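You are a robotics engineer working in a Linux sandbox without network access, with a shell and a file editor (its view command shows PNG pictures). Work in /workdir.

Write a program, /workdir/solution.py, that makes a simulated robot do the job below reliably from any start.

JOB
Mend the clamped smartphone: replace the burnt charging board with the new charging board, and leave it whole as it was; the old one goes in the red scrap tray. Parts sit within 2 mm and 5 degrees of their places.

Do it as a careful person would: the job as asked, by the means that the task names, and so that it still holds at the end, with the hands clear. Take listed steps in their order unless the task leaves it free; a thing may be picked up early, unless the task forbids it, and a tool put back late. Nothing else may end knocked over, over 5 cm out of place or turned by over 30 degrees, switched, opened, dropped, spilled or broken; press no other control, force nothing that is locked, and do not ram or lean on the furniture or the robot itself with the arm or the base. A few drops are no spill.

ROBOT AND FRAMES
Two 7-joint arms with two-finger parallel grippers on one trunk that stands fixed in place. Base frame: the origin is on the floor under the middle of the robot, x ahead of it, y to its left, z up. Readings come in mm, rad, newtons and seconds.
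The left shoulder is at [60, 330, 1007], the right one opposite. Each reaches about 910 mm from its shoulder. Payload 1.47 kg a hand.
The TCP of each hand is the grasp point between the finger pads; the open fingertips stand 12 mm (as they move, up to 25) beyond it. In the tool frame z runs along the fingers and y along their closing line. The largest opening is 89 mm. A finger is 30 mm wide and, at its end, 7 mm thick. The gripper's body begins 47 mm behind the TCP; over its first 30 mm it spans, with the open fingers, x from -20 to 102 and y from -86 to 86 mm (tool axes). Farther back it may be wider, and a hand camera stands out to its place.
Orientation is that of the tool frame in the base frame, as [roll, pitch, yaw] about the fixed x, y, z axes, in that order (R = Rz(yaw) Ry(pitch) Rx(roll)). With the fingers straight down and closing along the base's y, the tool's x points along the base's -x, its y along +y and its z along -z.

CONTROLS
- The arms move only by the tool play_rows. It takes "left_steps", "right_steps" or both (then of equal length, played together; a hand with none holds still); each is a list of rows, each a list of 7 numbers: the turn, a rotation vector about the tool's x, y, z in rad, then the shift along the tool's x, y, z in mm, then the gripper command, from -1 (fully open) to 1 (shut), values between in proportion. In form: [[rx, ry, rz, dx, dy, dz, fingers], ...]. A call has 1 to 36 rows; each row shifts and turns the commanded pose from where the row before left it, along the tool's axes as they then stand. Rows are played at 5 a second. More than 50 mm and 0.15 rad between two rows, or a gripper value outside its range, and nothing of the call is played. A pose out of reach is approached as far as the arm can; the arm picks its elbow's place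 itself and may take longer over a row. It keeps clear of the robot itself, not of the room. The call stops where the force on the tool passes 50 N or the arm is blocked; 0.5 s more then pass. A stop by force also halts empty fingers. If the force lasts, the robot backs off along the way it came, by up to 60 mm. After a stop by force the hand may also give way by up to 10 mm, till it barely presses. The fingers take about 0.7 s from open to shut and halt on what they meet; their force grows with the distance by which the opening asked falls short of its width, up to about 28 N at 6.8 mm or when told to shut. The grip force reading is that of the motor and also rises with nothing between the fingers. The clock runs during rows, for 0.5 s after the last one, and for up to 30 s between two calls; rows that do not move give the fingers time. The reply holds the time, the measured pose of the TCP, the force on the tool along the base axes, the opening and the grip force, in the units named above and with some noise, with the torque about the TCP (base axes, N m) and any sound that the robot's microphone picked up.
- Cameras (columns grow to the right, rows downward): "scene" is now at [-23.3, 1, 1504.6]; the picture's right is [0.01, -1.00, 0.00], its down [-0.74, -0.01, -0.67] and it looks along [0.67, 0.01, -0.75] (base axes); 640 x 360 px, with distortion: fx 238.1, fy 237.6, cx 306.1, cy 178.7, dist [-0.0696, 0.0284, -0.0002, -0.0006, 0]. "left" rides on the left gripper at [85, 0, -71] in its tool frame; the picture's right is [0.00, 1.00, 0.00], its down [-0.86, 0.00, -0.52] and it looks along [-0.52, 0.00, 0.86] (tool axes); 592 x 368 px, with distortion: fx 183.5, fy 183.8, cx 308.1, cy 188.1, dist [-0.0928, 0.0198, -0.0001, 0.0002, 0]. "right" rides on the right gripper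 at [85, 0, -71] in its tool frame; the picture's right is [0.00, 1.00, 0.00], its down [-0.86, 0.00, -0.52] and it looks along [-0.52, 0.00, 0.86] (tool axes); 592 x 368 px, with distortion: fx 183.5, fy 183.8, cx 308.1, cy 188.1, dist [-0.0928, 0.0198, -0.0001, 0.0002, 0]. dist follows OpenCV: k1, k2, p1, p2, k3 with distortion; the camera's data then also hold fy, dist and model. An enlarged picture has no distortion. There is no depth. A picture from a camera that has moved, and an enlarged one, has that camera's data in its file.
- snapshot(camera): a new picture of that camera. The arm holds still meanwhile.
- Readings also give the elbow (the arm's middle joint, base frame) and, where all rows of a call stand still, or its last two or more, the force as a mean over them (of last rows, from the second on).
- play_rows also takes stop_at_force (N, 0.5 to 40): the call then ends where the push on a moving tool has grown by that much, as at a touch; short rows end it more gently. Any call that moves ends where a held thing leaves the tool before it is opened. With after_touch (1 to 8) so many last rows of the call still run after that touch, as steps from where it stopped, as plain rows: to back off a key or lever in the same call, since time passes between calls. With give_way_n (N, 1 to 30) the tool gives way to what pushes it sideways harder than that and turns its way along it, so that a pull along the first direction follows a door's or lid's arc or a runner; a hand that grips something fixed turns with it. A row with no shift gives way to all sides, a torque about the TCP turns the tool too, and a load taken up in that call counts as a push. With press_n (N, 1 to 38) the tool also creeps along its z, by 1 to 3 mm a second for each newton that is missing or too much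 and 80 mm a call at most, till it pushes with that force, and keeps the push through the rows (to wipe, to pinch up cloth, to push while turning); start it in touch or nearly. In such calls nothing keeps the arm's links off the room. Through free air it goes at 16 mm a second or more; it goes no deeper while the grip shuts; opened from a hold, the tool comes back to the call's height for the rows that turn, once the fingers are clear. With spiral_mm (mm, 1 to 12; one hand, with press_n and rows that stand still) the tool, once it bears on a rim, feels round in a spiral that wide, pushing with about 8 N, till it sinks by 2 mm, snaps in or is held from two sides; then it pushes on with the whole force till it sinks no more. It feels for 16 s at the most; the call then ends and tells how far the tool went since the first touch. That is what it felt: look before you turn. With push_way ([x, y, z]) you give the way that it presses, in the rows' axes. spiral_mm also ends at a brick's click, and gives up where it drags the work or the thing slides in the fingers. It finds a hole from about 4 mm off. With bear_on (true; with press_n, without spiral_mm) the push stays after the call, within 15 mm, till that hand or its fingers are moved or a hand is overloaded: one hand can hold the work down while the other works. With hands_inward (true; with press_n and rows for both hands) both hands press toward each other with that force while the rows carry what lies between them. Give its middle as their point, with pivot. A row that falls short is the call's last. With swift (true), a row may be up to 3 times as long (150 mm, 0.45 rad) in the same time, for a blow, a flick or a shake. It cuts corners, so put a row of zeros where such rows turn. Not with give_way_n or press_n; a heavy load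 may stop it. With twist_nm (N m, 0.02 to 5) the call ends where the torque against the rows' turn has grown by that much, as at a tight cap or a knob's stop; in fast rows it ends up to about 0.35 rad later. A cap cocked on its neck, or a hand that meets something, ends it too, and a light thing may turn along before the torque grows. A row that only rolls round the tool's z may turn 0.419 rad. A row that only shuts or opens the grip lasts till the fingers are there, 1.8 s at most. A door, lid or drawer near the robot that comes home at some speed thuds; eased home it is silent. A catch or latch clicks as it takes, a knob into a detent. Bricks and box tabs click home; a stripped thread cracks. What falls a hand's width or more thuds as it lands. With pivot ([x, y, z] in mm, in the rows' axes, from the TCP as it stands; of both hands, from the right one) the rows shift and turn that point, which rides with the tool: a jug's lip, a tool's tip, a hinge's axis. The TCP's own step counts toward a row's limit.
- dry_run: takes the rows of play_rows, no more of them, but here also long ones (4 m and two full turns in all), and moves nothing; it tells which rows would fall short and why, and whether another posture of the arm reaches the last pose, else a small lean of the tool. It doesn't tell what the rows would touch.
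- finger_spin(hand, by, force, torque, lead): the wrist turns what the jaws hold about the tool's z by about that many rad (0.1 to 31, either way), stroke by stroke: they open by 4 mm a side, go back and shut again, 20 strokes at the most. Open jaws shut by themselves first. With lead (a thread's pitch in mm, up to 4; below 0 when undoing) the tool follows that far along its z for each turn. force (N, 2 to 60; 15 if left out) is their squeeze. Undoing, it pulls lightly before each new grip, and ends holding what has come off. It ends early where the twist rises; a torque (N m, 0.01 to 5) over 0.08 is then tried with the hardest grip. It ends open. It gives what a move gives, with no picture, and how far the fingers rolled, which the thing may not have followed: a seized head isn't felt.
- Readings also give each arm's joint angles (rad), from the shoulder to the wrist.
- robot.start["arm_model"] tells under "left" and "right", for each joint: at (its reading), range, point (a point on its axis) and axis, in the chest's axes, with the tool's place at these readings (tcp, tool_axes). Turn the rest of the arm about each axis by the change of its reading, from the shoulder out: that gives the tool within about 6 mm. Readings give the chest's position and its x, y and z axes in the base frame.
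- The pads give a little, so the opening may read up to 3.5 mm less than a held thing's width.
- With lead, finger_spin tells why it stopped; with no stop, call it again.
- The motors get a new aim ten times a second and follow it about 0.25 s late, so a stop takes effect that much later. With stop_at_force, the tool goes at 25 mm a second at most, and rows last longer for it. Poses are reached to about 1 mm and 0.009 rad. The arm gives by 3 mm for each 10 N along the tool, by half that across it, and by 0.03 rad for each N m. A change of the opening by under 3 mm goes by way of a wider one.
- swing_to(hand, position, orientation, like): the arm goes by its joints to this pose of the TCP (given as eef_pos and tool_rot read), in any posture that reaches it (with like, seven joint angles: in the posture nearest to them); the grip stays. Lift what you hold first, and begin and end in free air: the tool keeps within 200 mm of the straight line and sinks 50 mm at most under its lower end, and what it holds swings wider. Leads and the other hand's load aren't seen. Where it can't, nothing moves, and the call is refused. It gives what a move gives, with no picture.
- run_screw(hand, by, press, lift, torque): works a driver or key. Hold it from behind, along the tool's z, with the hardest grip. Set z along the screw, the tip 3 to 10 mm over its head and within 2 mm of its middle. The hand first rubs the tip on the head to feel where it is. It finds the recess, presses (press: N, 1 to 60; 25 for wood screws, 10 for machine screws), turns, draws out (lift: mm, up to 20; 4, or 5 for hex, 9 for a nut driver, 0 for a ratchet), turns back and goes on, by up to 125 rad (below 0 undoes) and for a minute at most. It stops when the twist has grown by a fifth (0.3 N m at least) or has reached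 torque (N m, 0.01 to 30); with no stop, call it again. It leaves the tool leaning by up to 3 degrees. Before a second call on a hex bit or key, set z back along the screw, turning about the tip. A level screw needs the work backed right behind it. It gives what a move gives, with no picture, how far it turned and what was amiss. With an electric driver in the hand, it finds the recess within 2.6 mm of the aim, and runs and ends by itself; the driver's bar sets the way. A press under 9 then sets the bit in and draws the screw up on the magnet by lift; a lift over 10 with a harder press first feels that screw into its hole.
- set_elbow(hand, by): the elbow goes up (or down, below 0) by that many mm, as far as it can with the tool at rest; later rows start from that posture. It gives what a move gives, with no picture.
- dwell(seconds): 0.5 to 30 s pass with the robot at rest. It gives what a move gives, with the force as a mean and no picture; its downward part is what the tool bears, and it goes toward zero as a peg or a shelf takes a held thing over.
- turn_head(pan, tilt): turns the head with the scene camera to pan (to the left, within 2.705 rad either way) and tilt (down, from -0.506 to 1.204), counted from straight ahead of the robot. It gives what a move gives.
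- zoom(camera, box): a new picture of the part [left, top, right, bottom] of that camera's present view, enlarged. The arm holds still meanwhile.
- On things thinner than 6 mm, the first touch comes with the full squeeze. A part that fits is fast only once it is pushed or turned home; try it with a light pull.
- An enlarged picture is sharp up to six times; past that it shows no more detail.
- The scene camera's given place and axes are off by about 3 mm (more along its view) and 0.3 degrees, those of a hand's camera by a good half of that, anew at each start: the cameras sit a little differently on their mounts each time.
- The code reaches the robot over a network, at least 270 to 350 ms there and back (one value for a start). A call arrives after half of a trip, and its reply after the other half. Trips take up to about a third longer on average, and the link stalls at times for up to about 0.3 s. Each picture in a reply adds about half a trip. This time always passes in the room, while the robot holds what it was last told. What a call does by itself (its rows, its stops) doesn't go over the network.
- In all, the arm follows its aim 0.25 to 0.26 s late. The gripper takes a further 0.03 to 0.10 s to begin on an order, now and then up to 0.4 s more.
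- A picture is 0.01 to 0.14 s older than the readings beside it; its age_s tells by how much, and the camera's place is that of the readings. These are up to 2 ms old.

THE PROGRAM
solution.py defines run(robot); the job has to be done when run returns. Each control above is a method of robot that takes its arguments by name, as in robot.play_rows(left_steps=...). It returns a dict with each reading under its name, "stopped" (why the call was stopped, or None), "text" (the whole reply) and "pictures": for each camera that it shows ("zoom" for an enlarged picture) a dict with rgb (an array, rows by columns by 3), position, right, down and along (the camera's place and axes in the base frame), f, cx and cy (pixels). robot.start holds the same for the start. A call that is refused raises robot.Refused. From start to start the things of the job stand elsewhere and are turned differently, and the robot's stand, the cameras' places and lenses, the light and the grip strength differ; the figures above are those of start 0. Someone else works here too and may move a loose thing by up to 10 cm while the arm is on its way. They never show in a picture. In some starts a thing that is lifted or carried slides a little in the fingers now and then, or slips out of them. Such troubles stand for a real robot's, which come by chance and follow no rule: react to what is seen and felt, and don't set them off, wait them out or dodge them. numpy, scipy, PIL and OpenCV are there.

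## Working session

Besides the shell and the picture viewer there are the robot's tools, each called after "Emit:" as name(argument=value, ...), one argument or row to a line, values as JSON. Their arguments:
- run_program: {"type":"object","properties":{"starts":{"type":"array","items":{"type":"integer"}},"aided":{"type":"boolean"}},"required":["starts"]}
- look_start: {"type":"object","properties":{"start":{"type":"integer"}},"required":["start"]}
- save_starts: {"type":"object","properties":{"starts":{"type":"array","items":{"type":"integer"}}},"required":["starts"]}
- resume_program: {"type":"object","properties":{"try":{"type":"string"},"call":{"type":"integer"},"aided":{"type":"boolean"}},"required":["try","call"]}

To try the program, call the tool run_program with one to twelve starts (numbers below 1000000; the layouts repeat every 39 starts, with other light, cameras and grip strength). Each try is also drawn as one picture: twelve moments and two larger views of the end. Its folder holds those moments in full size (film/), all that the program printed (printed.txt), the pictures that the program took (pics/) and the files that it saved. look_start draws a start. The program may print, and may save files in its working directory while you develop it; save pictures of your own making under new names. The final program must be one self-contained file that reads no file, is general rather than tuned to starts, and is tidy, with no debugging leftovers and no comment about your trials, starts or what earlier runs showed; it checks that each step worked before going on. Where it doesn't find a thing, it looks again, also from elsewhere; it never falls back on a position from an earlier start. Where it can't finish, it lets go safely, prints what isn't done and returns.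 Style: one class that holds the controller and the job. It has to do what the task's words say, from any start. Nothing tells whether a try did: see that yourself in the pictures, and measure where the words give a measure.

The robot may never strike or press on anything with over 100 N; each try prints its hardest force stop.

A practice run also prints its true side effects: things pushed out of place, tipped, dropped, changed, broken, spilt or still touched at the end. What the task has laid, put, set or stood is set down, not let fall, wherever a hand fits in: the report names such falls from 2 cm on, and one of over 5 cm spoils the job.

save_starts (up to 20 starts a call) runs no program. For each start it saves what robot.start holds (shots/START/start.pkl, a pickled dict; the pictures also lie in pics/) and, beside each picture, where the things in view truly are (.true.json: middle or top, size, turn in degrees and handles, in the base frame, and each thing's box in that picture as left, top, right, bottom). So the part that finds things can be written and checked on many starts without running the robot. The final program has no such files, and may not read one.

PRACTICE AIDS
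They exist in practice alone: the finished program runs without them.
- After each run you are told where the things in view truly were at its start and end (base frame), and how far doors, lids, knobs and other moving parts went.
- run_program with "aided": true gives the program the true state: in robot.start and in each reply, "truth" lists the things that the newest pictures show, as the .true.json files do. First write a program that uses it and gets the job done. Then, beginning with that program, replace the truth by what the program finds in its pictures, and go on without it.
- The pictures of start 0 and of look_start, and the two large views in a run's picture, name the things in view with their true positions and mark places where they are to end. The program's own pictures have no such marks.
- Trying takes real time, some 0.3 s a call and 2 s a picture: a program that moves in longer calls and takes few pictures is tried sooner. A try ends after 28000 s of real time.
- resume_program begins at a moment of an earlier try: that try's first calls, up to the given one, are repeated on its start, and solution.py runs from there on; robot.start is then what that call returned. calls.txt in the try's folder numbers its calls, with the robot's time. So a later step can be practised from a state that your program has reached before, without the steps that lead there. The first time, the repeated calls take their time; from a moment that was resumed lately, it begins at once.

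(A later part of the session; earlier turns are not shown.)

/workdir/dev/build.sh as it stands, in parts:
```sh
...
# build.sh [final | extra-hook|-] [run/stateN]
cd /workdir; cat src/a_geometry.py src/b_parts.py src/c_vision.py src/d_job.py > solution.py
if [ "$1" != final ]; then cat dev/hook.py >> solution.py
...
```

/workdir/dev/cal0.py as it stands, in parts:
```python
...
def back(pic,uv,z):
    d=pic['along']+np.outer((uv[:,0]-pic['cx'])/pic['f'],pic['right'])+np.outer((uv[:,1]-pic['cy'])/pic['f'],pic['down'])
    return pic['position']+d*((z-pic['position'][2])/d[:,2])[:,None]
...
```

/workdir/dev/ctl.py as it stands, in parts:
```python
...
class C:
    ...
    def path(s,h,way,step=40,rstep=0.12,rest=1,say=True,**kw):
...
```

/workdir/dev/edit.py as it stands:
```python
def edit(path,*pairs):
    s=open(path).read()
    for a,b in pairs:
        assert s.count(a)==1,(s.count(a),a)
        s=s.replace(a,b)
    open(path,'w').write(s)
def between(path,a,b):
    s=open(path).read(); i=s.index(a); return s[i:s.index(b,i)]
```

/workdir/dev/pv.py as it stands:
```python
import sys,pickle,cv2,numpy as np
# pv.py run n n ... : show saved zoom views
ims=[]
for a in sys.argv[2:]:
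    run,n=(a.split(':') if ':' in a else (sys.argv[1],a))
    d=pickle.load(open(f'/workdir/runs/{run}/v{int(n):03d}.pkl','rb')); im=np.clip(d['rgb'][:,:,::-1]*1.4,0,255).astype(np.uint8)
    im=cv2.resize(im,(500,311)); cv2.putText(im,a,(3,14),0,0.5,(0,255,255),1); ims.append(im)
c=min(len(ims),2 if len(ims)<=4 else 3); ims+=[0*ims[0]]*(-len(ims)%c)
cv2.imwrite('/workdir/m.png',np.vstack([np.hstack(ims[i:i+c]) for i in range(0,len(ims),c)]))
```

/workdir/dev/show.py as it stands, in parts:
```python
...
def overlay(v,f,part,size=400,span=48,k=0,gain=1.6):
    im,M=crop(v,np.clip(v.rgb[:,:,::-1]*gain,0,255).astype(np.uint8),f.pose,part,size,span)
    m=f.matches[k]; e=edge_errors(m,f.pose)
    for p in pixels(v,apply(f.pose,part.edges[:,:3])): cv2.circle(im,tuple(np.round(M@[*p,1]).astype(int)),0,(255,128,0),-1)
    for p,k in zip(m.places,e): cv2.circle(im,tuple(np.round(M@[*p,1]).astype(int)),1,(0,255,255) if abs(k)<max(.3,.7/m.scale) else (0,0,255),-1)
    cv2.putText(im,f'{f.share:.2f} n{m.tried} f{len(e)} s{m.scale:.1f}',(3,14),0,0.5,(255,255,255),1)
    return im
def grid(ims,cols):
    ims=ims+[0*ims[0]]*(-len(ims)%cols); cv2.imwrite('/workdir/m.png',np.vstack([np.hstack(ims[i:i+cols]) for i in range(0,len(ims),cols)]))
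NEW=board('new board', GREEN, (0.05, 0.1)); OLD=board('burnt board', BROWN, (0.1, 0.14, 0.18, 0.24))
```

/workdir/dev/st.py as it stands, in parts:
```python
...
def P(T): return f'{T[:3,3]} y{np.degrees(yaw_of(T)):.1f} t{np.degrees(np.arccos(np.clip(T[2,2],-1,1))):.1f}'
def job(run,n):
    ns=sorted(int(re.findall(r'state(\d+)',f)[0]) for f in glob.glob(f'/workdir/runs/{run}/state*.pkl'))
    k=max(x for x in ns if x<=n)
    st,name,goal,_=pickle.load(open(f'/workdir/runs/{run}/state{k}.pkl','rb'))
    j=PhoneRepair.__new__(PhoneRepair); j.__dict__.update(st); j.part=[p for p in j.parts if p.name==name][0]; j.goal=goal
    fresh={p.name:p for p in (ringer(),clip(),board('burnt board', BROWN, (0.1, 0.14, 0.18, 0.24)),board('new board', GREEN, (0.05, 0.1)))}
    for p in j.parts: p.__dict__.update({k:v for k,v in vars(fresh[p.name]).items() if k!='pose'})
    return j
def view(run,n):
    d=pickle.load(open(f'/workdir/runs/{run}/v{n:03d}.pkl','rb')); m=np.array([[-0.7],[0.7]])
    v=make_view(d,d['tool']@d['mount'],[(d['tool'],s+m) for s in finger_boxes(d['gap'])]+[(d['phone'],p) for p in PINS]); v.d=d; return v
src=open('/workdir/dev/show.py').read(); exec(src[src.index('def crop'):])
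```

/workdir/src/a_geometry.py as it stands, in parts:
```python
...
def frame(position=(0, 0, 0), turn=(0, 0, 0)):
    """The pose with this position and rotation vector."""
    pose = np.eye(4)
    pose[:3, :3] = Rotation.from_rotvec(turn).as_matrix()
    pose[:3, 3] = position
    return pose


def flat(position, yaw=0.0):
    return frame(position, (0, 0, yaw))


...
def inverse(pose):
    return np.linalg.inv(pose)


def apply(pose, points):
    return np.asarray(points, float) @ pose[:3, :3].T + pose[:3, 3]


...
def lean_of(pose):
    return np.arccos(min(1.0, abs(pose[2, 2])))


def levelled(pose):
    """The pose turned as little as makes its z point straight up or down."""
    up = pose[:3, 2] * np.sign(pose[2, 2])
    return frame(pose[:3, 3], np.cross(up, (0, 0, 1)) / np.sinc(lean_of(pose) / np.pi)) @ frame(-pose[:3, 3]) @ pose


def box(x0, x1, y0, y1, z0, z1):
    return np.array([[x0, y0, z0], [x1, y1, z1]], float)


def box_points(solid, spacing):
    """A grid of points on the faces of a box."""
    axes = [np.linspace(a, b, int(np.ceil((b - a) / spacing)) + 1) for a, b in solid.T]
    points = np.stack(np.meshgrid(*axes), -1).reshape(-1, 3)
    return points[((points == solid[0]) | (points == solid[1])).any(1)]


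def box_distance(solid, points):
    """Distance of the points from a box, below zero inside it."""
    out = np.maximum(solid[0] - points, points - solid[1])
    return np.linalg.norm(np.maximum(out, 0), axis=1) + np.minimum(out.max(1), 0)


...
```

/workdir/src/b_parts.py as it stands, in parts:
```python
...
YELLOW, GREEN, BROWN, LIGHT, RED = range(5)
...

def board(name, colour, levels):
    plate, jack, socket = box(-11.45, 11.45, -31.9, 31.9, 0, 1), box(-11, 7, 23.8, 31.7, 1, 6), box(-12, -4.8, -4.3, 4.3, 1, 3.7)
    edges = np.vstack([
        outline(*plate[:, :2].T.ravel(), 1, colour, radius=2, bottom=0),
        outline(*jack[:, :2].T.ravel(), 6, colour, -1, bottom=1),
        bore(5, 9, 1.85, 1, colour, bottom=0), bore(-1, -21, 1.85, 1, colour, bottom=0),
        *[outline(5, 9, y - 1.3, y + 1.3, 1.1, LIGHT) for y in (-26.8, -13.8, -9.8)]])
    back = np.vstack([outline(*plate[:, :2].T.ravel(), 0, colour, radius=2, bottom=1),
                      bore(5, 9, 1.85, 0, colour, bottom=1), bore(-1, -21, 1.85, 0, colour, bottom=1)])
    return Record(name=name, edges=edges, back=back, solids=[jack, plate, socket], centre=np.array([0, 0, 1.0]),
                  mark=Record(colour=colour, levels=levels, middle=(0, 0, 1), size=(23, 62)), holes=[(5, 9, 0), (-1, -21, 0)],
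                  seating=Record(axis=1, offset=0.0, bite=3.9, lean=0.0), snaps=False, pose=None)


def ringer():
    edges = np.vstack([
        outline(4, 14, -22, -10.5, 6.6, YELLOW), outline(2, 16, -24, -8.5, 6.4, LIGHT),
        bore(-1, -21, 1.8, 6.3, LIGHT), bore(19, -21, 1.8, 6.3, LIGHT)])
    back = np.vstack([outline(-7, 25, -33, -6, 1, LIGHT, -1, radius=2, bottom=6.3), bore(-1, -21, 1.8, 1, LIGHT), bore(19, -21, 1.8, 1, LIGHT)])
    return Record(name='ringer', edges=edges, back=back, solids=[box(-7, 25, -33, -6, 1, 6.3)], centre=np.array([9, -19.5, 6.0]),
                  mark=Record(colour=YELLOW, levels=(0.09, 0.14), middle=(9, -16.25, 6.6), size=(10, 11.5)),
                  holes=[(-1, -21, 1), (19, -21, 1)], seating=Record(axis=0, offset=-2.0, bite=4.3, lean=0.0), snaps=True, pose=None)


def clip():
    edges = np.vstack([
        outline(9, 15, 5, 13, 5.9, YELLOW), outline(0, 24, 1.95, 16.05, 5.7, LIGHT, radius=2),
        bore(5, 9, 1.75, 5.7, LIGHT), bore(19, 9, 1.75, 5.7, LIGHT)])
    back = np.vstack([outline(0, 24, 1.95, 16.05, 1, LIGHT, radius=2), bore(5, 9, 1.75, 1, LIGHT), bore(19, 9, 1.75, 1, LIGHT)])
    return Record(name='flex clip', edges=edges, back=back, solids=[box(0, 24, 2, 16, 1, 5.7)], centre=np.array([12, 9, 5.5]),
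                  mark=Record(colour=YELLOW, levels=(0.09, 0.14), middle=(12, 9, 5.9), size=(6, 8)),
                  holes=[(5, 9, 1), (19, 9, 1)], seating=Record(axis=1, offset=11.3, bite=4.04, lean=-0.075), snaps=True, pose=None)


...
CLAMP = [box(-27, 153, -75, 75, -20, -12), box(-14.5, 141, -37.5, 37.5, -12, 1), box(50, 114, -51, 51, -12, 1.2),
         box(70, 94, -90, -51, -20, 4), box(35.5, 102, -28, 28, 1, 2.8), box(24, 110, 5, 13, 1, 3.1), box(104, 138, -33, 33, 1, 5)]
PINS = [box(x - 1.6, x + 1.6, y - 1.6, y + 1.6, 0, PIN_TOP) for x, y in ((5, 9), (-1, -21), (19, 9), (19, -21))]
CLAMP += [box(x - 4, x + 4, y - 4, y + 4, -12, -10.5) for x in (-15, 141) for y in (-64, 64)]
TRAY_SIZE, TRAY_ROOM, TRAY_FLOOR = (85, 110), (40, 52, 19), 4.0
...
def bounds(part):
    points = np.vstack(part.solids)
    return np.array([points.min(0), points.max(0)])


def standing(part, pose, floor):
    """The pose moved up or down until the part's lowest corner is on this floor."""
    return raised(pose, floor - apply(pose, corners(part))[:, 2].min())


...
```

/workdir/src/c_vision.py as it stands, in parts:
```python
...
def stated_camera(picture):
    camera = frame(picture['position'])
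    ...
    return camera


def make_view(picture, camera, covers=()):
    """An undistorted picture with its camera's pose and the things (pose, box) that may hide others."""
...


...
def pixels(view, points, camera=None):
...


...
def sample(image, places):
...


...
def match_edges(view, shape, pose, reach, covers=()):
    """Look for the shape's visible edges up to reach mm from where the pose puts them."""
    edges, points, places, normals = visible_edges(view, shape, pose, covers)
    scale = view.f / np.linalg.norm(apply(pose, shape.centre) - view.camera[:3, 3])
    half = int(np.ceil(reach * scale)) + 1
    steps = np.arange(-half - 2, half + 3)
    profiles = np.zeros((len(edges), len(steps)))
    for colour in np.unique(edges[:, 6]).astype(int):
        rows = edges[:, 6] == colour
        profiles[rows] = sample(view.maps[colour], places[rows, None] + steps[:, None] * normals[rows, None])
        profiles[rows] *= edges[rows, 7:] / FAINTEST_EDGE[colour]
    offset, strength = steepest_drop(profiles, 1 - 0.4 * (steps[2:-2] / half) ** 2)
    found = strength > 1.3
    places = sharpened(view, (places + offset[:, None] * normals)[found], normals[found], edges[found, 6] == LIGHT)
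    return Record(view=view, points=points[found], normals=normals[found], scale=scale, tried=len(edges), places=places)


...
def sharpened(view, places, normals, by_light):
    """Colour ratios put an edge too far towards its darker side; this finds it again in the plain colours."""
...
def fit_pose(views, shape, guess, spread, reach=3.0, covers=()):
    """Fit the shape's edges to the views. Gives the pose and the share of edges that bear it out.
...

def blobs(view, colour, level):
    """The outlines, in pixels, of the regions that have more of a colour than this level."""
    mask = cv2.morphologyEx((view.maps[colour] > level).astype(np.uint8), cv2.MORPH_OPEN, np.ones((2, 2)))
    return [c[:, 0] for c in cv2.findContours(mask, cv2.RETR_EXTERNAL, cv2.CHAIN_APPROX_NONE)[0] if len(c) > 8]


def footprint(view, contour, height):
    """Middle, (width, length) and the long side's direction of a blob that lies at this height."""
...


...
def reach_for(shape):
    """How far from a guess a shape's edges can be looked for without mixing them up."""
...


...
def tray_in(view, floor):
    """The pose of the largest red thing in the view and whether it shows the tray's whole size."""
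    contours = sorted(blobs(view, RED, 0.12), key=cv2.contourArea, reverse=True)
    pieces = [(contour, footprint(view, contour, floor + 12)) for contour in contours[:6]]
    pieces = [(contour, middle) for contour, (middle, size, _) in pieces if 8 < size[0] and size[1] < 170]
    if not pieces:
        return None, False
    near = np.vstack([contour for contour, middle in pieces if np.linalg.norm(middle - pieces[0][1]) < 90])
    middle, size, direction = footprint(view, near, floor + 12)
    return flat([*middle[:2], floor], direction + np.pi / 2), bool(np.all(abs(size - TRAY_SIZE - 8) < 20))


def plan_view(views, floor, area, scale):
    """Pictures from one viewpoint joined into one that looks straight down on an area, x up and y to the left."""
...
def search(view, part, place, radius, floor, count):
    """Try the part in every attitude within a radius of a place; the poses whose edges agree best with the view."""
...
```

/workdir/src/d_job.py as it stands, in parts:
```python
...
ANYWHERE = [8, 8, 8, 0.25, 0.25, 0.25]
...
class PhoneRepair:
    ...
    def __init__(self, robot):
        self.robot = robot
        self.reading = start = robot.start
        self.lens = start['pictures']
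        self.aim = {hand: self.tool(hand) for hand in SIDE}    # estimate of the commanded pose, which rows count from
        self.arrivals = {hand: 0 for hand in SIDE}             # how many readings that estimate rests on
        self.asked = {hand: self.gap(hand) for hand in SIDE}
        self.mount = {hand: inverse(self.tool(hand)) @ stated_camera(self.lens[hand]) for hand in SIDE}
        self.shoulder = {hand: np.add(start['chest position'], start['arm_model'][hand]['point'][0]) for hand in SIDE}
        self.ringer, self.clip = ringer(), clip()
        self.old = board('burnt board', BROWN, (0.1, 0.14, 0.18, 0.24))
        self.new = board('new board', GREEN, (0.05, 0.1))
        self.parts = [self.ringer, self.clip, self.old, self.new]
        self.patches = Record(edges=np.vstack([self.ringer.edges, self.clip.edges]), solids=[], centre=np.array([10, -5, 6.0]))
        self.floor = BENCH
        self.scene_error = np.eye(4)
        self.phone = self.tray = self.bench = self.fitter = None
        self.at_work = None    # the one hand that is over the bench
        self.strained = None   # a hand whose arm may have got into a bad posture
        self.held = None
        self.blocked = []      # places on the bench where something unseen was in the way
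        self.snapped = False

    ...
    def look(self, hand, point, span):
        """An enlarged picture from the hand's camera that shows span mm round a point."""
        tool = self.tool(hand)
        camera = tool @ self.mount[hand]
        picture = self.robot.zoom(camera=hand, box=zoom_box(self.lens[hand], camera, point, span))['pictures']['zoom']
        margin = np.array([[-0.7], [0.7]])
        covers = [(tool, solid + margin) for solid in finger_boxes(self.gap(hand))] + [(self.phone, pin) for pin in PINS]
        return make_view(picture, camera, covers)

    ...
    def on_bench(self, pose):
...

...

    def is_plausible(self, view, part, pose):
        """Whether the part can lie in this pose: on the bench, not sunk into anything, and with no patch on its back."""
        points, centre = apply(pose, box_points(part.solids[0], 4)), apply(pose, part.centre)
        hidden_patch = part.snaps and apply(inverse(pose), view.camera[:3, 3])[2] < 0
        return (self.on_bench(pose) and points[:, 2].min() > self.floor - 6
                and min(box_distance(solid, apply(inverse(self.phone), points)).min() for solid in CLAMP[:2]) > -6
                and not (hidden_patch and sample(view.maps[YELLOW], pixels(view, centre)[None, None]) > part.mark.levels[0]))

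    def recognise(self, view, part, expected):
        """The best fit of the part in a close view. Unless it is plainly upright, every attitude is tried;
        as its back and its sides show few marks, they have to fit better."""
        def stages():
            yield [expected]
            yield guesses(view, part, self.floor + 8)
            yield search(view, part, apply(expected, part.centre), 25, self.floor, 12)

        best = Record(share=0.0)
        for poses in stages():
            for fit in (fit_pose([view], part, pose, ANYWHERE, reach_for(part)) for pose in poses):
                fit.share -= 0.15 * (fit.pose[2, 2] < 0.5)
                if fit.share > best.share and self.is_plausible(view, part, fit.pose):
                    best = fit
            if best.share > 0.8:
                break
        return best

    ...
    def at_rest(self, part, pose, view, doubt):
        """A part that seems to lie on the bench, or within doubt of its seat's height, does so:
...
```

```bash
cd /workdir; ls runs/025_start23/v2[789]*.pkl runs/025_start25/v3[78]*.pkl | tr '\n' ' '; cat > /tmp/t.py <<'E'
exec(open('dev/st.py').read())
for run,lo,hi in (('025_start23',277,290),('025_start25',374,388)):
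    j=job(run,lo); print(P(j.tray))
    for n in range(lo,hi):
        try: v=view(run,n)
        except: continue
        t,w=tray_in(v,j.floor)
        c=sorted(blobs(v,RED,0.12),key=cv2.contourArea)[-1]
        print(n,P(t),w,footprint(v,c,j.floor+12)[1],P(v.d['tool']))
E
python /tmp/t.py; python dev/pv.py 025_start23 $(ls runs/025_start23/v2[78]*.pkl | sed 's/.*v//; s/.pkl//' | tail -2) $(ls runs/025_start25/v3[78]*.pkl | sed 's/.*v/025_start25:/; s/.pkl//' | tail -2)
```

```text
runs/025_start23/v270.pkl runs/025_start23/v273.pkl runs/025_start23/v280.pkl runs/025_start23/v282.pkl runs/025_start23/v284.pkl runs/025_start23/v286.pkl runs/025_start23/v295.pkl runs/025_start23/v298.pkl runs/025_start25/v370.pkl runs/025_start25/v377.pkl runs/025_start25/v379.pkl runs/025_start25/v381.pkl runs/025_start25/v383.pkl [665.32 264.06 740.  ] y-180.0 t0.0
280 [665.19 274.39 740.2 ] y0.5 t0.0 False [31.19 55.03] [665.8 238.3 805.2] y-179.7 t179.7
282 [667.59 261.83 740.2 ] y178.6 t0.0 True [52.25 96.83] [666.  249.5 803.2] y-179.4 t179.9
284 [664.16 273.93 740.2 ] y0.5 t0.0 False [37.83 58.5 ] [669.3 238.6 802.8] y178.5 t179.7
286 [667.41 262.08 740.2 ] y179.5 t0.0 True [49.37 99.5 ] [668.  250.6 801.5] y-179.4 t179.6
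[669.64 259.61 740.  ] y-180.0 t0.0
377 [663.99 272.73 739.91] y0.2 t0.0 False [33.88 55.49] [671.3 236.9 801.3] y180.0 t179.9
379 [664.52 260.27 739.91] y179.9 t0.0 True [26.23 69.62] [665.3 250.  802.3] y180.0 t179.9
381 [664.27 272.91 739.91] y0.1 t0.0 False [30.57 52.59] [666.2 237.5 802.2] y180.0 t179.9
383 [666.85 260.07 739.91] y179.9 t0.0 True [50.52 98.8 ] [666.2 248.9 802.1] y180.0 t179.9
```

View /workdir/m.png

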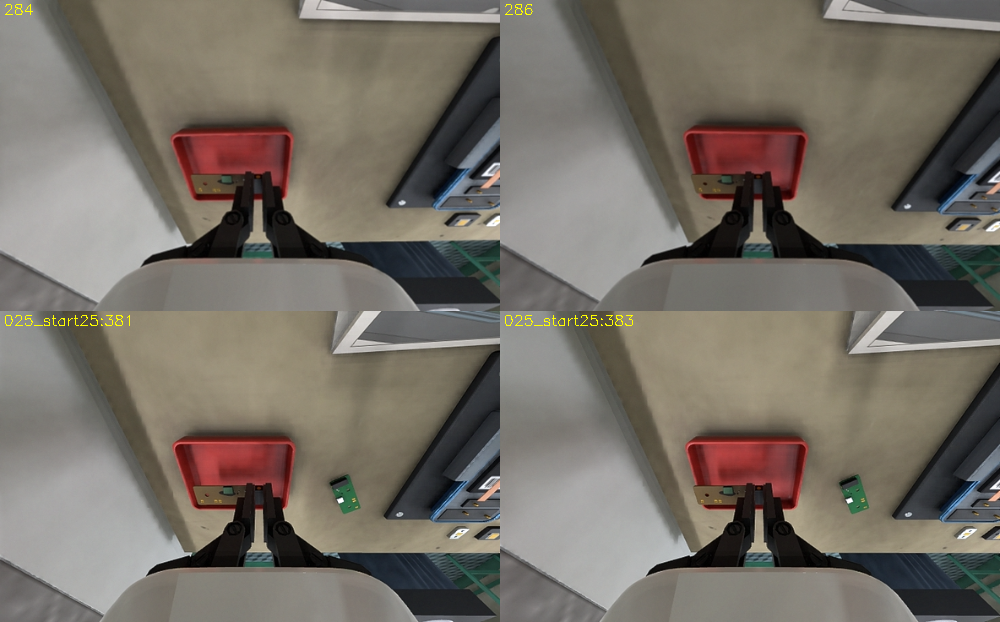

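```bash
cd /workdir; ls shots | wc -l; ls shots/0 shots/0/pics 2>/dev/null | head -20; ls runs/025_start23/pics | head -12; cat > /tmp/t.py <<'E'
exec(open('dev/st.py').read())
import os
rows=[]
for run in sorted(glob.glob('runs/01[78]_*')+glob.glob('runs/02[2-5]_*')):
    run=os.path.basename(run); best=None
    for f in sorted(glob.glob(f'runs/{run}/v*.pkl')):
        d=pickle.load(open(f,'rb'))
        if 'phone' not in d or d['phone'] is None: continue
        if d['tool'][1,3]-d['phone'][1,3]>215 and d['f']<400:
            n=int(f[-7:-4]); v=view(run,n)
            out=[]
            for lev in (-0.04,0.0,0.04,0.08,0.12):
                cs=sorted(blobs(v,RED,lev),key=cv2.contourArea,reverse=True)
                out.append('%3.0fx%3.0f(%2d)'%(*footprint(v,cs[0],752)[1],len(cs)))
            m=v.maps[RED]; print(run[4:],n,bool(d.get('held')),*out,'p50 %.2f'%np.median(m[m>0]))
E
python /tmp/t.py | head -70
```

```text
40
shots/0:
pics
start.pkl

shots/0/pics:
000_left.json
000_left.png
000_left.true.json
000_right.json
000_right.png
000_right.true.json
000_scene.json
000_scene.png
000_scene.true.json
000_left.json
000_left.png
000_right.json
000_right.png
000_scene.json
000_scene.png
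006_zoom.json
006_zoom.png
007_zoom.json
007_zoom.png
008_zoom.json
008_zoom.png
start11 125 True  95x119( 4)  95x118( 3)  94x118( 2)  93x117( 2)  93x116( 2) p50 0.23
start15 141 True  94x117( 3)  93x117( 4)  92x116( 2)  91x115( 2)  90x114( 3) p50 0.19
start19 118 True  95x118( 9)  94x117( 3)  94x117( 2)  92x116( 2)  92x116( 2) p50 0.21
start2 125 True 100x117(13)  94x116( 3)  92x115( 2)  92x115( 2)  90x114( 2) p50 0.19
start4 101 True 118x127(15) 113x117( 4)  92x116( 2)  90x116( 2)  90x107( 3) p50 0.20
start6 106 True  96x120(12)  93x116( 2)  93x115( 2)  91x115( 2)  91x114( 2) p50 0.17
start1 104 True  98x117( 9)  93x116( 2)  92x115( 2)  91x115( 2)  70x134( 3) p50 0.17
start10 104 True  94x117(10)  93x116( 2)  92x116( 2)  90x115( 2)  90x114( 2) p50 0.17
start12 120 True  97x117(12)  92x116( 2)  92x116( 2)  90x115( 3)  89x114( 2) p50 0.15
start13 125 True  94x117( 5)  94x116( 3)  93x116( 2)  92x115( 2)  91x115( 2) p50 0.21
start3 121 True  96x118( 7)  96x118( 3)  94x117( 3)  92x116( 3)  92x116( 2) p50 0.25
start5 132 True 104x117(10)  92x116( 1)  90x115( 1)  90x115( 1)  88x105( 3) p50 0.14
start7 104 True 117x127( 9)  98x116( 3)  92x116( 1)  91x115( 1)  90x114( 1) p50 0.20
start8 116 True 105x116( 3)  90x115( 2)  89x115( 4)  89x114( 3)  84x116( 2) p50 0.17
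start16 211 True 117x120( 6)  95x116( 4)  92x116( 2)  91x115( 2)  89x115( 4) p50 0.20
start17 179 True  96x117( 4)  94x116( 2)  92x115( 2)  91x114( 2)  89x114( 3) p50 0.18
start20 156 True  93x117( 4)  92x117( 3)  91x116( 2)  91x115( 2)  89x115( 3) p50 0.19
start21 184 True  99x118( 6)  98x117( 3)  91x117( 4)  89x116( 3)  88x115( 3) p50 0.21
start22 235 True  96x118(10)  94x117( 2)  92x116( 2)  92x116( 2)  91x115( 2) p50 0.24
start23 280 True  92x115( 8)  91x115( 3)  90x114( 3)  89x109( 2)  31x 55( 9) p50 0.11
start23 282 True  96x116( 9)  94x115( 3)  92x114( 4)  90x114( 4)  52x 97( 8) p50 0.12
start23 284 True 104x116( 7)  94x115( 2)  92x114( 2)  91x114( 3)  38x 59( 7) p50 0.11
start23 286 True 102x116( 9)  94x115( 3)  92x114( 4)  90x113( 4)  49x100( 7) p50 0.13
start23 311 True  95x116(10)  93x116( 2)  91x115( 3)  64x133( 4)  62x130( 3) p50 0.12
start25 377 True 107x116( 5)  94x115( 3)  92x114( 2)  92x113( 3)  34x 55(10) p50 0.12
start25 379 True  94x116( 5)  91x115( 4)  91x114( 4)  91x114( 5)  26x 70( 8) p50 0.11
start25 381 True 113x116( 8)  94x115( 2)  92x114( 3)  90x113( 3)  31x 53( 8) p50 0.11
start25 383 True  94x116( 9)  92x115( 4)  90x114( 4)  53x108( 5)  50x 99( 6) p50 0.11
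start25 402 True 108x116( 7)  93x115( 2)  91x114( 2)  68x135( 4)  33x 97( 4) p50 0.12
start26 206 True 118x124(21)  98x118( 5)  95x116( 3)  92x116( 3)  91x115( 3) p50 0.22
start27 194 True 102x116( 9)  94x116( 2)  93x115( 3)  92x109( 3)  91x107( 3) p50 0.15
start30 227 True  97x118( 4)  97x118( 3)  95x117( 3)  95x116( 2)  93x116( 2) p50 0.23
```

```bash
cd /workdir; python - <<'E'
import sys; sys.path.insert(0,'dev')
from edit import *
edit('src/c_vision.py',("blobs(view, RED, 0.12)","blobs(view, RED, 0.04)"))
E
cat runs/025_start23/pics/006_zoom.json | tr -d ' \n' | cut -c1-400; echo; cat > /tmp/t.py <<'E'
exec(open('dev/st.py').read())
import os,json
def plan(run):
    vs=[]
    for f in sorted(glob.glob(f'runs/{run}/pics/*_zoom.json'))[:6]:
        d=json.load(open(f)); d['rgb']=cv2.imread(f[:-4]+'png')[:,:,::-1].copy(); vs.append(make_view(d,stated_camera(d)))
    return plan_view(vs,740,((440,-600),(900,480)),1.5)
if __name__=='__main__':
  for run in sorted(glob.glob('runs/01[78]_*')+glob.glob('runs/02[2-5]_*')):
    run=os.path.basename(run)
    if run.startswith('024'): continue
    v=plan(run); t,w=tray_in(v,740); j=job(run,10**6)
    cs=sorted(blobs(v,RED,0.04),key=cv2.contourArea,reverse=True)
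    print(run,P(inverse(j.phone)@t),w,[int(cv2.contourArea(c)/2.25) for c in cs[:3]])
E
python /tmp/t.py
```

```text
{"position":[-25.2,16.8,1504.5],"right":[0.2128,-0.9771,0.0],"down":[-0.7285,-0.1587,-0.6664],"along":[0.6511,0.1418,-0.7456],"f":1710.8,"cx":-703.5,"cy":-95.5,"age_s":0.024}
Traceback (most recent call last):
  File "/tmp/t.py", line 12, in <module>
    v=plan(run); t,w=tray_in(v,740); j=job(run,10**6)
                                       ~~~^^^^^^^^^^^
  File "<string>", line 8, in job
ValueError: max() iterable argument is empty
```

```bash
cd /workdir; sed -i 's/; j=job(run,10\*\*6)//; s/P(inverse(j.phone)@t)/P(t)/' /tmp/t.py; cp /tmp/t.py dev/tplan.py; python /tmp/t.py
```

```text
017_start11 [722.95 153.82 740.  ] y179.5 t0.0 True [10433]
017_start15 [721.16 114.92 740.  ] y-180.0 t0.0 True [10543]
017_start19 [673.19 155.41 740.  ] y-180.0 t0.0 True [10491, 25]
017_start2 [668.23 209.85 740.  ] y-180.0 t0.0 True [10366, 21]
017_start4 [712.03 310.2  740.  ] y-180.0 t0.0 True [10664]
017_start6 [673.93 268.49 740.  ] y-180.0 t0.0 True [10587, 20]
018_start1 [665.37 257.6  740.  ] y-180.0 t0.0 True [10412, 24]
018_start10 [670.3  213.57 740.  ] y-180.0 t0.0 True [10429, 22]
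018_start12 [667.57 210.07 740.  ] y-180.0 t0.0 True [10446, 24]
018_start13 [721.49 156.9  740.  ] y-180.0 t0.0 True [10365]
018_start3 [719.86 160.7  740.  ] y-0.0 t0.0 True [10525]
018_start5 [656.53 210.59 740.  ] y-0.0 t0.0 True [10217, 22]
018_start7 [662.6  207.49 740.  ] y-0.0 t0.0 True [10360, 21]
018_start8 [661.12 216.81 740.  ] y-180.0 t0.0 True [10499, 21]
022_start14 [669.18 161.84 740.  ] y179.5 t0.0 True [10307, 21]
022_start16 [663.9  210.85 740.  ] y-0.0 t0.0 True [10388, 25]
022_start17 [665.86 205.03 740.  ] y-180.0 t0.0 True [10165, 19]
022_start18 [714.97 256.72 740.  ] y-180.0 t0.0 True [10326]
023_start18 [714.97 256.72 740.  ] y-0.0 t0.0 True [10321]
023_start20 [672.57 206.78 740.  ] y-180.0 t0.0 True [10479, 22]
023_start21 [659.6 212.5 740. ] y179.5 t0.0 True [10293, 19]
023_start22 [669.33 105.51 740.  ] y-180.0 t0.0 True [10367, 22]
025_start23 [665.32 264.06 740.  ] y-180.0 t0.0 True [10303, 19]
025_start25 [669.64 259.28 740.  ] y-0.0 t0.0 True [10530, 21]
025_start26 [667.61 253.12 740.  ] y-180.0 t0.0 True [10440, 20]
025_start27 [665.36 210.32 740.  ] y179.5 t0.0 True [10361, 21]
025_start28 [664.98 157.37 740.  ] y-180.0 t0.0 True [10315, 21]
025_start30 [711.3 155.5 740. ] y-180.0 t0.0 True [10289]
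```

```bash
cd /workdir; python - <<'E'
import sys; sys.path.insert(0,'dev')
from edit import *
edit('src/b_parts.py',
("def board(name, colour, levels):","def board(name, colour, levels, bright_pads):"),
("for y in (-26.8, -13.8, -9.8)]])","for y in (-26.8, -13.8, -9.8) if bright_pads]])"),
("solids=[jack, plate, socket], centre","solids=[jack, plate, socket], base=plate, centre"),
("""    return Record(name='ringer', edges=edges, back=back, solids=[box(-7, 25, -33, -6, 1, 6.3)], centre""",
"""    body = box(-7, 25, -33, -6, 1, 6.3)
    return Record(name='ringer', edges=edges, back=back, solids=[body], base=body, centre"""),
("""    return Record(name='flex clip', edges=edges, back=back, solids=[box(0, 24, 2, 16, 1, 5.7)], centre""",
"""    body = box(0, 24, 2, 16, 1, 5.7)
    return Record(name='flex clip', edges=edges, back=back, solids=[body], base=body, centre"""))
edit('src/c_vision.py',
("def blobs(view, colour, level):",'''def has_plain_back(view, part, pose):
    """Whether the view shows no marks but the holes where this pose puts the part's back."""
    points = box_points((part.base + [[1.5], [-1.5]]) * (1, 1, 0), 1) + (0, 0, part.base[0, 2])
    points = points[np.linalg.norm(points[:, None] - part.holes, axis=2).min(1) > 3]
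    light, yellow = (sample(view.maps[colour], pixels(view, apply(pose, points))[None]) for colour in (LIGHT, YELLOW))
    return np.mean((light < np.median(light) - 0.5) | (yellow > np.median(yellow) + 0.1)) < 0.06


def blobs(view, colour, level):'''))
p='src/d_job.py'
edit(p,
("(0.1, 0.14, 0.18, 0.24))","(0.1, 0.14, 0.18, 0.24), bright_pads=False)"),
("(0.05, 0.1))","(0.05, 0.1), bright_pads=True)"),
(between(p,"    def is_plausible","    def recognise"),'''    def is_plausible(self, view, part, pose):
        """Whether the part can lie in this pose: on the bench, not sunk into anything, and with nothing on its back."""
        points = apply(pose, box_points(part.solids[0], 4))
        return (self.on_bench(pose) and points[:, 2].min() > self.floor - 6
                and min(box_distance(solid, apply(inverse(self.phone), points)).min() for solid in CLAMP[:2]) > -6
                and (apply(inverse(pose), view.camera[:3, 3])[2] > 0 or has_plain_back(view, part, pose)))

'''))
edit('dev/st.py',("(0.1, 0.14, 0.18, 0.24)),board('new board', GREEN, (0.05, 0.1))","(0.1, 0.14, 0.18, 0.24),False),board('new board', GREEN, (0.05, 0.1),True)"))
edit('dev/show.py',("(0.05, 0.1)); OLD","(0.05, 0.1),True); OLD"),("0.18, 0.24))","0.18, 0.24),False)"))
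E
cat > dev/trec.py <<'E'
exec(open('/workdir/dev/st.py').read())
import os
def cases(pattern):
    for run in sorted(sum((glob.glob('/workdir/runs/'+p) for p in pattern.split()),[])):
        lines=open(run+'/printed.txt').read().split('\n'); rec=[]
        for l in lines:
            m=re.match(r"#(\d+) t\S+ recognise \((?:np.float64\()?([\d.]+)\)?, '\[(.*?)\] y(\S+) l(\S+?)', np\.(\w+)_",l)
            if m: rec.append(m)
            m=re.match(r"#(\d+) t\S+ find \('(.*?)', '\w+', '\[(.*?)\] y(\S+) l(\S+?)', array\(\[(.*?)\]\), \(\[(.*?)\], (\S+), (\S+)\)\)",l)
            if m and rec:
                r=max(rec,key=lambda r:float(r[2])); rec=[]
                yield os.path.basename(run),int(r[1]),m[2],float(r[2]),np.array(m[6].split(','),float),np.array(m[7].split(','),float),float(m[8])+90,float(m[9])
if __name__=='__main__':
  seen=set()
  for run,n,name,old,est,mid,yaw,tilt in cases(sys.argv[1]):
    if len(sys.argv)>2 and not re.search(sys.argv[2],name): continue
    key=(run,name,*np.round(mid/6))
    if key in seen: continue
    seen.add(key)
    j=job(run,n); v=view(run,n); part=[p for p in j.parts if p.name==name][0]
    exp=part.pose if part.pose is not None and np.linalg.norm(apply(part.pose,part.centre)[:2]-mid[:2])<6 else flat((*mid[:2]+3,745))@frame(-part.centre)
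    t=time.time(); f=j.recognise(v,part,exp)
    if not f.share: print(run,n,name,'NONE',tilt); continue
    r=j.at_rest(part,f.pose,v,4.0) if j.at_rest.__code__.co_varnames[2]=='pose' else j.at_rest(part,f,v,4.0)
    d=apply(r,bounds(part).mean(0))-mid; tl=np.degrees(np.arccos(np.clip(r[2,2],-1,1)))
    print(run[1:],n,name[:5],'%.2f>%.2f'%(old,f.share),d.round(1),'tilt %.0f/%.0f'%(tl,tilt),'%.0fs'%(time.time()-t),'<<<<' if abs(d).max()>2 or abs(tl-tilt)>6 else '',flush=True)
E
timeout 560 python dev/trec.py "02[0-5]_*" board
```

```text
23_start18 124 burnt 0.85>0.89 [0.2 0.  0.1] tilt 0/0 0s 
23_start18 150 burnt 0.79>0.79 [ 0.1 -0.  -0.6] tilt 176/176 4s 
23_start20 136 burnt 0.84>0.89 [-1.4 -1.5  3. ] tilt 3/0 0s <<<<
23_start20 164 burnt 0.81>0.94 [ 0.1 -2.6  2.6] tilt 1/0 0s <<<<
23_start20 171 new b 0.99>0.99 [ 0.5 -0.1  0. ] tilt 0/0 0s 
23_start20 190 new b 0.88>0.88 [-0.   0.   0.3] tilt 13/13 0s 
23_start20 209 new b 0.87>0.87 [ 0.7  0.1 -0.8] tilt 11/12 0s 
23_start21 166 burnt 0.80>0.88 [-1.6 -1.9  4.3] tilt 3/0 0s <<<<
23_start21 192 burnt 0.88>0.87 [ 0.1 -3.5  4. ] tilt 1/0 0s <<<<
23_start21 199 new b 0.93>0.93 [-0.1 -0.7  0.2] tilt 0/0 0s 
23_start21 216 new b 0.99>0.99 [-0.3  0.7  0.2] tilt 0/0 0s 
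23_start22 201 burnt 0.87>0.87 [-0.3 -0.8  1.3] tilt 5/0 0s 
23_start22 220 burnt 0.84>0.93 [0.1 0.  0.3] tilt 0/0 0s 
23_start22 248 new b 0.85>0.85 [ 0.1 -0.1  0.3] tilt 0/0 0s 
25_start23 123 burnt 0.84>0.88 [0.6 0.1 0.2] tilt 0/0 0s 
25_start23 143 burnt 0.93>0.99 [ 0.  -0.1  0.2] tilt 0/0 0s 
25_start23 175 burnt 0.93>0.99 [0.1 0.6 0.2] tilt 0/0 0s 
25_start23 193 burnt 0.78>0.77 [ 0.1 -0.1  0.3] tilt 168/168 4s 
25_start23 212 burnt 0.83>0.83 [-0.   0.7 -0.2] tilt 176/176 0s 
25_start23 243 burnt 0.95>0.99 [-0.3  0.1  0.2] tilt 0/0 0s 
25_start23 270 burnt 0.97>0.97 [-0.5 -0.4  0.2] tilt 0/0 0s 
25_start23 324 new b 0.99>0.99 [0.1 0.2 0.2] tilt 0/0 0s 
25_start25 255 burnt 0.85>0.90 [ 0.8  0.6 -0.1] tilt 0/0 0s 
25_start25 271 burnt 0.90>0.94 [ 0.4  0.1 -0. ] tilt 19/17 0s 
25_start25 291 burnt 0.92>0.99 [-0.2  0.2 -0.1] tilt 0/0 0s 
25_start25 307 burnt 0.70>0.90 [-1.9 -2.7  6.1] tilt 14/17 4s <<<<
25_start25 336 burnt 0.82>0.82 [ 0.8  0.2 -0.7] tilt 176/176 4s 
25_start25 366 burnt 0.91>0.98 [ 0.   0.  -0.1] tilt 0/0 0s 
25_start25 412 new b 0.93>0.93 [ 0.3  0.1 -0.1] tilt 0/0 0s 
25_start25 433 new b 1.00>1.00 [ 0.6  0.7 -0.1] tilt 0/0 0s 
25_start26 96 burnt 0.84>0.89 [-0.3 -0.2  0.2] tilt 0/0 0s 
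25_start26 112 burnt 0.72>0.88 [ 0.  -0.7  0.4] tilt 10/9 0s 
25_start26 128 burnt 0.95>0.94 [ 0.4 -0.1  0.2] tilt 0/0 0s 
25_start26 144 burnt 0.98>0.97 [ 0.7 -0.3  0.2] tilt 0/0 0s 
25_start26 166 burnt 0.93>0.95 [ 0.1 -0.9  0.2] tilt 0/0 0s 
25_start26 190 burnt 0.74>0.86 [17.6 10.6  2.2] tilt 47/99 5s <<<<
25_start26 195 burnt 0.90>0.99 [ 0.2  0.7 -0.8] tilt 18/18 0s 
25_start26 219 new b 0.93>0.93 [-0.4  0.   0.2] tilt 0/0 0s 
25_start27 124 burnt 0.84>0.89 [0.1 0.  0.2] tilt 0/0 0s 
25_start27 152 burnt 0.96>0.97 [0.7 0.4 0.2] tilt 0/0 0s 
25_start27 167 burnt 0.96>0.97 [-0.3 -0.3  0.2] tilt 0/0 0s 
25_start27 184 burnt 0.90>0.98 [0.2 0.2 0.2] tilt 0/0 0s 
25_start27 207 new b 0.95>0.95 [-0.2 -0.2  0.2] tilt 0/0 0s 
25_start28 92 burnt 0.73>0.89 [0.6 0.5 0.4] tilt 0/0 0s 
25_start28 138 burnt 0.77>0.94 [ 0.3 -0.2  0.4] tilt 0/0 0s 
25_start28 228 burnt 0.75>0.92 [ 0.  -0.   0.4] tilt 0/0 0s 
25_start30 110 burnt 0.90>0.89 [-0.4 -0.3  0.2] tilt 0/0 0s 
25_start30 129 burnt 0.78>0.80 [ 0.4  2.5 -0.4] tilt 23/22 0s <<<<
25_start30 148 burnt 0.81>0.93 [ 0.1 -0.   0.2] tilt 0/0 0s 
25_start30 168 burnt 0.84>0.96 [ 0.6 -0.2  0.2] tilt 0/0 0s 
25_start30 180 burnt 0.81>0.93 [ 0.7 -0.2  0.2] tilt 0/0 0s 
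25_start30 199 burnt 0.90>0.98 [ 0.1 -0.6  0.2] tilt 0/0 0s 
25_start30 217 burnt 0.89>0.98 [ 0.6 -0.4  0.2] tilt 0/0 0s 
25_start30 240 new b 0.87>0.87 [-0.8 -0.1  0.2] tilt 0/0 0s 
25_start30 254 new b 0.82>0.82 [-0.2 -0.5  0.2] tilt 0/0 0s 
25_start30 268 new b 0.83>0.83 [-0.  -0.1  0.2] tilt 0/0 0s 
25_start30 284 new b 0.99>0.99 [ 0.6 -0.6  0.2] tilt 0/0 0s 
```

```bash
cd /workdir; python - <<'E'
import sys; sys.path.insert(0,'dev')
from edit import *
edit('src/b_parts.py',
("def board(name, colour, levels, bright_pads):","def board(name, colour, levels):"),
("for y in (-26.8, -13.8, -9.8) if bright_pads]])","for y in (-26.8, -13.8, -9.8)]])"),
("CLAMP += [box","RIM = box(-14.5, -11, -37.5, 37.5, 0, 2)    # where the phone's rim and its shadow blur a board's edge\nCLAMP += [box"))
edit('src/c_vision.py',
("""    places = sharpened(view, (places""","""    due = found | (edges[:, 6] != LIGHT) | (len(shape.solids) < 2)    # a board's pads show only where they catch the light
    places = sharpened(view, (places"""),
("tried=len(edges)","tried=due.sum()"))
p='src/d_job.py'
edit(p,(", bright_pads=False)",")"),(", bright_pads=True)",")"),("[(self.phone, pin) for pin in PINS]","[(self.phone, solid) for solid in (*PINS, RIM)]"))
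edit('dev/st.py',(",False)",")"),(",True)",")"),("for p in PINS]","for p in (*PINS,RIM)]"))
edit('dev/show.py',(",True); OLD","); OLD"),(",False)",")"))
E
cat > dev/t2.py <<'E'
exec(open('/workdir/dev/st.py').read())
import os
def cases(pattern):
    for run in sorted(sum((glob.glob('/workdir/runs/'+p) for p in pattern.split()),[])):
        lines=open(run+'/printed.txt').read().split('\n')
        for i,l in enumerate(lines):
            m=re.match(r"#(\d+) t\S+ find \('(.*?)', '\w+', '\[(.*?)\] y(\S+) l(\S+?)', array\(\[(.*?)\]\), \(\[(.*?)\], (\S+), (\S+)\)\)",l)
            if not m: continue
            n2=next((int(x.split()[0][1:]) for x in lines[i+1:i+4] if 'at_rest' in x),None)
            if n2 and float(m[9])<30: yield os.path.basename(run),int(m[1]),n2,m[2],flat(np.array(m[3].split(),float),np.radians(float(m[4]))),np.array(m[7].split(','),float),float(m[9])
E={}
for run,n,n2,name,g,mid,tilt in cases("01[78]_* 02[2-5]_*"):
    if not re.search(sys.argv[1],name): continue
    part={p.name:p for p in (NEW,OLD,ringer(),clip())}[name]
    v=view(run,n); v2=view(run,n2)
    f=fit_pose([v],part,g,ANYWHERE,reach_for(part)); f2=fit_pose([v,v2],part,f.pose,ANYWHERE,2.5)
    d=lambda f:(apply(f.pose,bounds(part).mean(0))-mid)
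    seat=np.linalg.norm(g[:3,3]-v.d['phone'][:3,3])<2
    if f.share<0.5: continue
    s=[fit_pose([w],part,standing(part,levelled(x.pose),v.d['phone'][2,3]+(bounds(part)[0,2] if mid[2]>757 else -20)),[2,2,.01,1e-4,1e-4,.1],2.0).share for w,x in ((v,f),(v2,f2))]
    E.setdefault((name,'seat' if seat else 'flat' if tilt<1 else 'tilted'),[]).append([d(f)[2],np.degrees(lean_of(f.pose))-tilt,f.share,s[0]/f.share,d(f2)[2],np.degrees(lean_of(f2.pose))-tilt,f2.share,s[1]/f2.share])
for k,e in sorted(E.items()):
    print(k,len(e),'z1 lean1 share1 ratio1 z2 lean2 share2 ratio2'); print(np.percentile(e,[0,10,50,90,100],axis=0))
E
timeout 560 python dev/t2.py .
```

```text
('burnt board', 'flat') 57 z1 lean1 share1 ratio1 z2 lean2 share2 ratio2
[[-3.03  0.04  0.81  0.63 -2.2   0.2   0.45  0.67]
 [-2.73  0.37  0.89  0.66 -0.52  0.39  0.57  0.87]
 [-0.77  0.91  0.93  0.98  0.47  1.02  0.88  0.98]
 [ 0.69  1.69  0.95  1.01  0.95  1.55  0.93  1.44]
 [ 4.53  2.68  0.97  1.03  2.63  4.86  0.95  1.8 ]]
('burnt board', 'seat') 25 z1 lean1 share1 ratio1 z2 lean2 share2 ratio2
[[-0.16  0.39  0.82  0.93  0.11  0.11  0.65  0.98]
 [ 1.32  0.69  0.84  0.95  0.28  0.17  0.67  1.  ]
 [ 2.42  1.5   0.85  0.98  0.64  0.57  0.81  1.07]
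 [ 3.03  1.94  0.9   1.02  0.92  4.72  0.86  1.29]
 [ 3.34  2.26  0.9   1.04  1.41  5.02  0.91  1.33]]
('burnt board', 'tilted') 7 z1 lean1 share1 ratio1 z2 lean2 share2 ratio2
[[-2.58 -0.53  0.78  0.22 -0.78 -0.16  0.77  0.12]
 [-1.42  0.06  0.79  0.25 -0.59 -0.04  0.78  0.23]
 [ 0.39  0.86  0.87  0.41 -0.1   0.45  0.85  0.35]
 [ 1.14  1.42  0.91  0.55  0.75  1.11  0.91  0.41]
 [ 1.65  1.57  0.94  0.58  1.05  1.87  0.94  0.41]]
('flex clip', 'flat') 42 z1 lean1 share1 ratio1 z2 lean2 share2 ratio2
[[-3.33  0.32  0.84  0.95 -1.52  0.17  0.     nan]
 [-1.82  0.68  0.97  0.98 -0.41  0.33  0.82   nan]
 [-0.79  1.13  1.    0.99  0.1   0.89  0.96   nan]
 [-0.01  1.89  1.    1.    0.47  1.25  1.     nan]
 [ 0.97  6.94  1.    1.    0.59  2.25  1.     nan]]
('flex clip', 'seat') 29 z1 lean1 share1 ratio1 z2 lean2 share2 ratio2
[[-2.21  0.45  0.96  1.   -1.1   0.1   0.85  0.94]
 [-1.69  0.59  0.99  1.   -0.96  0.2   0.88  0.99]
 [-1.12  0.72  1.    1.   -0.45  0.41  0.96  1.  ]
 [-0.34  0.92  1.    1.01 -0.08  0.71  0.99  1.01]
 [-0.23  1.27  1.    1.02  0.07  0.79  0.99  1.02]]
('flex clip', 'tilted') 16 z1 lean1 share1 ratio1 z2 lean2 share2 ratio2
[[-1.39 -1.25  1.    0.58 -1.   -0.71  0.91  0.55]
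 [-1.2  -1.23  1.    0.71 -0.58 -0.66  0.98  0.57]
 [-1.07 -1.17  1.    0.75 -0.23 -0.47  1.    0.58]
 [-0.91 -1.11  1.    0.77  0.17 -0.16  1.    0.64]
 [-0.25 -0.82  1.    0.78  0.21 -0.11  1.    0.68]]
('new board', 'flat') 38 z1 lean1 share1 ratio1 z2 lean2 share2 ratio2
[[-2.07  0.2   0.88  0.95 -0.65  0.09  0.75  0.95]
 [-1.04  0.35  0.93  0.98 -0.39  0.32  0.9   0.98]
 [-0.05  0.65  0.99  1.    0.03  0.54  0.95  1.01]
 [ 0.52  1.18  1.    1.02  0.54  0.9   0.98  1.05]
 [ 2.04  1.68  1.    1.1   0.81  1.08  0.99  1.07]]
('new board', 'seat') 5 z1 lean1 share1 ratio1 z2 lean2 share2 ratio2
[[ 0.27  0.63  0.91  0.99 -0.37  0.55  0.91  0.97]
 [ 0.35  0.81  0.92  0.99 -0.27  0.56  0.92  0.98]
 [ 1.04  1.49  0.93  1.05 -0.1   0.67  0.93  0.99]
 [ 2.23  1.92  0.97  1.07 -0.02  0.81  0.94  1.  ]
 [ 2.24  2.01  0.99  1.07  0.01  0.83  0.94  1.  ]]
('new board', 'tilted') 11 z1 lean1 share1 ratio1 z2 lean2 share2 ratio2
[[-0.8  -1.01  0.87  0.23 -0.92 -0.76  0.86  0.17]
 [-0.8  -0.78  0.88  0.25 -0.76 -0.74  0.87  0.26]
 [-0.41  0.02  0.95  0.37 -0.17 -0.2   0.93  0.34]
 [ 1.11  0.69  0.99  0.57  0.32  0.36  0.96  0.66]
 [ 1.46  1.93  1.    0.59  1.43  0.51  0.96  0.7 ]]
('ringer', 'flat') 35 z1 lean1 share1 ratio1 z2 lean2 share2 ratio2
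[[-0.5   0.04  0.94  0.8  -0.16  0.1   0.     nan]
 [ 0.39  0.14  0.96  0.99  0.08  0.19  0.94   nan]
 [ 0.99  0.45  0.98  1.    0.56  0.42  0.98   nan]
 [ 1.74  0.96  0.99  1.01  0.91  0.66  0.99   nan]
 [ 2.52  1.18  1.    1.01  1.62  1.34  0.99   nan]]
('ringer', 'seat') 30 z1 lean1 share1 ratio1 z2 lean2 share2 ratio2
[[-0.8   0.02  0.95  0.98 -0.86  0.22  0.92  0.97]
 [-0.47  0.12  0.95  0.99 -0.57  0.32  0.93  0.99]
 [ 0.27  0.32  0.96  1.   -0.    0.6   0.96  1.01]
 [ 1.07  0.7   0.97  1.    0.61  0.92  0.96  1.01]
 [ 1.42  1.1   0.98  1.01  0.89  1.32  0.97  1.03]]
('ringer', 'tilted') 3 z1 lean1 share1 ratio1 z2 lean2 share2 ratio2
[[ 0.56 -0.38  0.95  0.48 -0.02 -0.34  0.93  0.59]
 [ 0.56 -0.28  0.95  0.5  -0.   -0.27  0.94  0.59]
 [ 0.59  0.1   0.95  0.56  0.07  0.02  0.95  0.62]
 [ 0.8   0.76  0.97  0.6   0.15  0.44  0.97  0.72]
 [ 0.86  0.92  0.97  0.61  0.17  0.54  0.97  0.74]]/workdir/dev/t2.py:21: RuntimeWarning: invalid value encountered in scalar divide
  E.setdefault((name,'seat' if seat else 'flat' if tilt<1 else 'tilted'),[]).append([d(f)[2],np.degrees(lean_of(f.pose))-tilt,f.share,s[0]/f.share,d(f2)[2],np.degrees(lean_of(f2.pose))-tilt,f2.share,s[1]/f2.share])
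```

```bash
cd /workdir; cat > /tmp/t.py <<'E'
s=open('dev/t2.py').read(); exec(s[:s.index('E={}')])
L=[]
for run,n,n2,name,g,mid,tilt in cases("01[78]_* 02[2-5]_*"):
    if 'burnt' not in name: continue
    part=OLD; v=view(run,n); v2=view(run,n2)
    f2=fit_pose([v,v2],part,g,ANYWHERE,2.5)
    L.append((f2.share,run,n2,overlay(v2,f2,part,420,40,1),np.degrees(lean_of(f2.pose)),apply(f2.pose,bounds(part).mean(0))-mid))
L.sort(key=lambda x:x[0]); L=L[:18:3]
for l in L: print(l[:3],l[4:])
grid([l[3] for l in L],3)
E
python /tmp/t.py
```

```text
(np.float64(0.23391812865497075), '017_start2', 114) (np.float64(14.231187204503259), array([-0.79, -1.57,  0.56]))
(np.float64(0.63), '025_start27', 156) (np.float64(1.2172999450332072), array([ 0.48, -0.07,  0.56]))
(np.float64(0.7222222222222222), '022_start16', 202) (np.float64(0.17808800597670976), array([ 0.16,  0.02, -0.12]))
(np.float64(0.7662337662337663), '025_start26', 115) (np.float64(9.58707302099001), array([-0.07, -0.57,  0.56]))
(np.float64(0.8013245033112583), '022_start18', 167) (np.float64(0.21738669125008755), array([ 0.42, -0.3 ,  0.15]))
(np.float64(0.8104575163398693), '022_start16', 162) (np.float64(1.0171526947798155), array([ 0.12, -0.16,  0.25]))
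```

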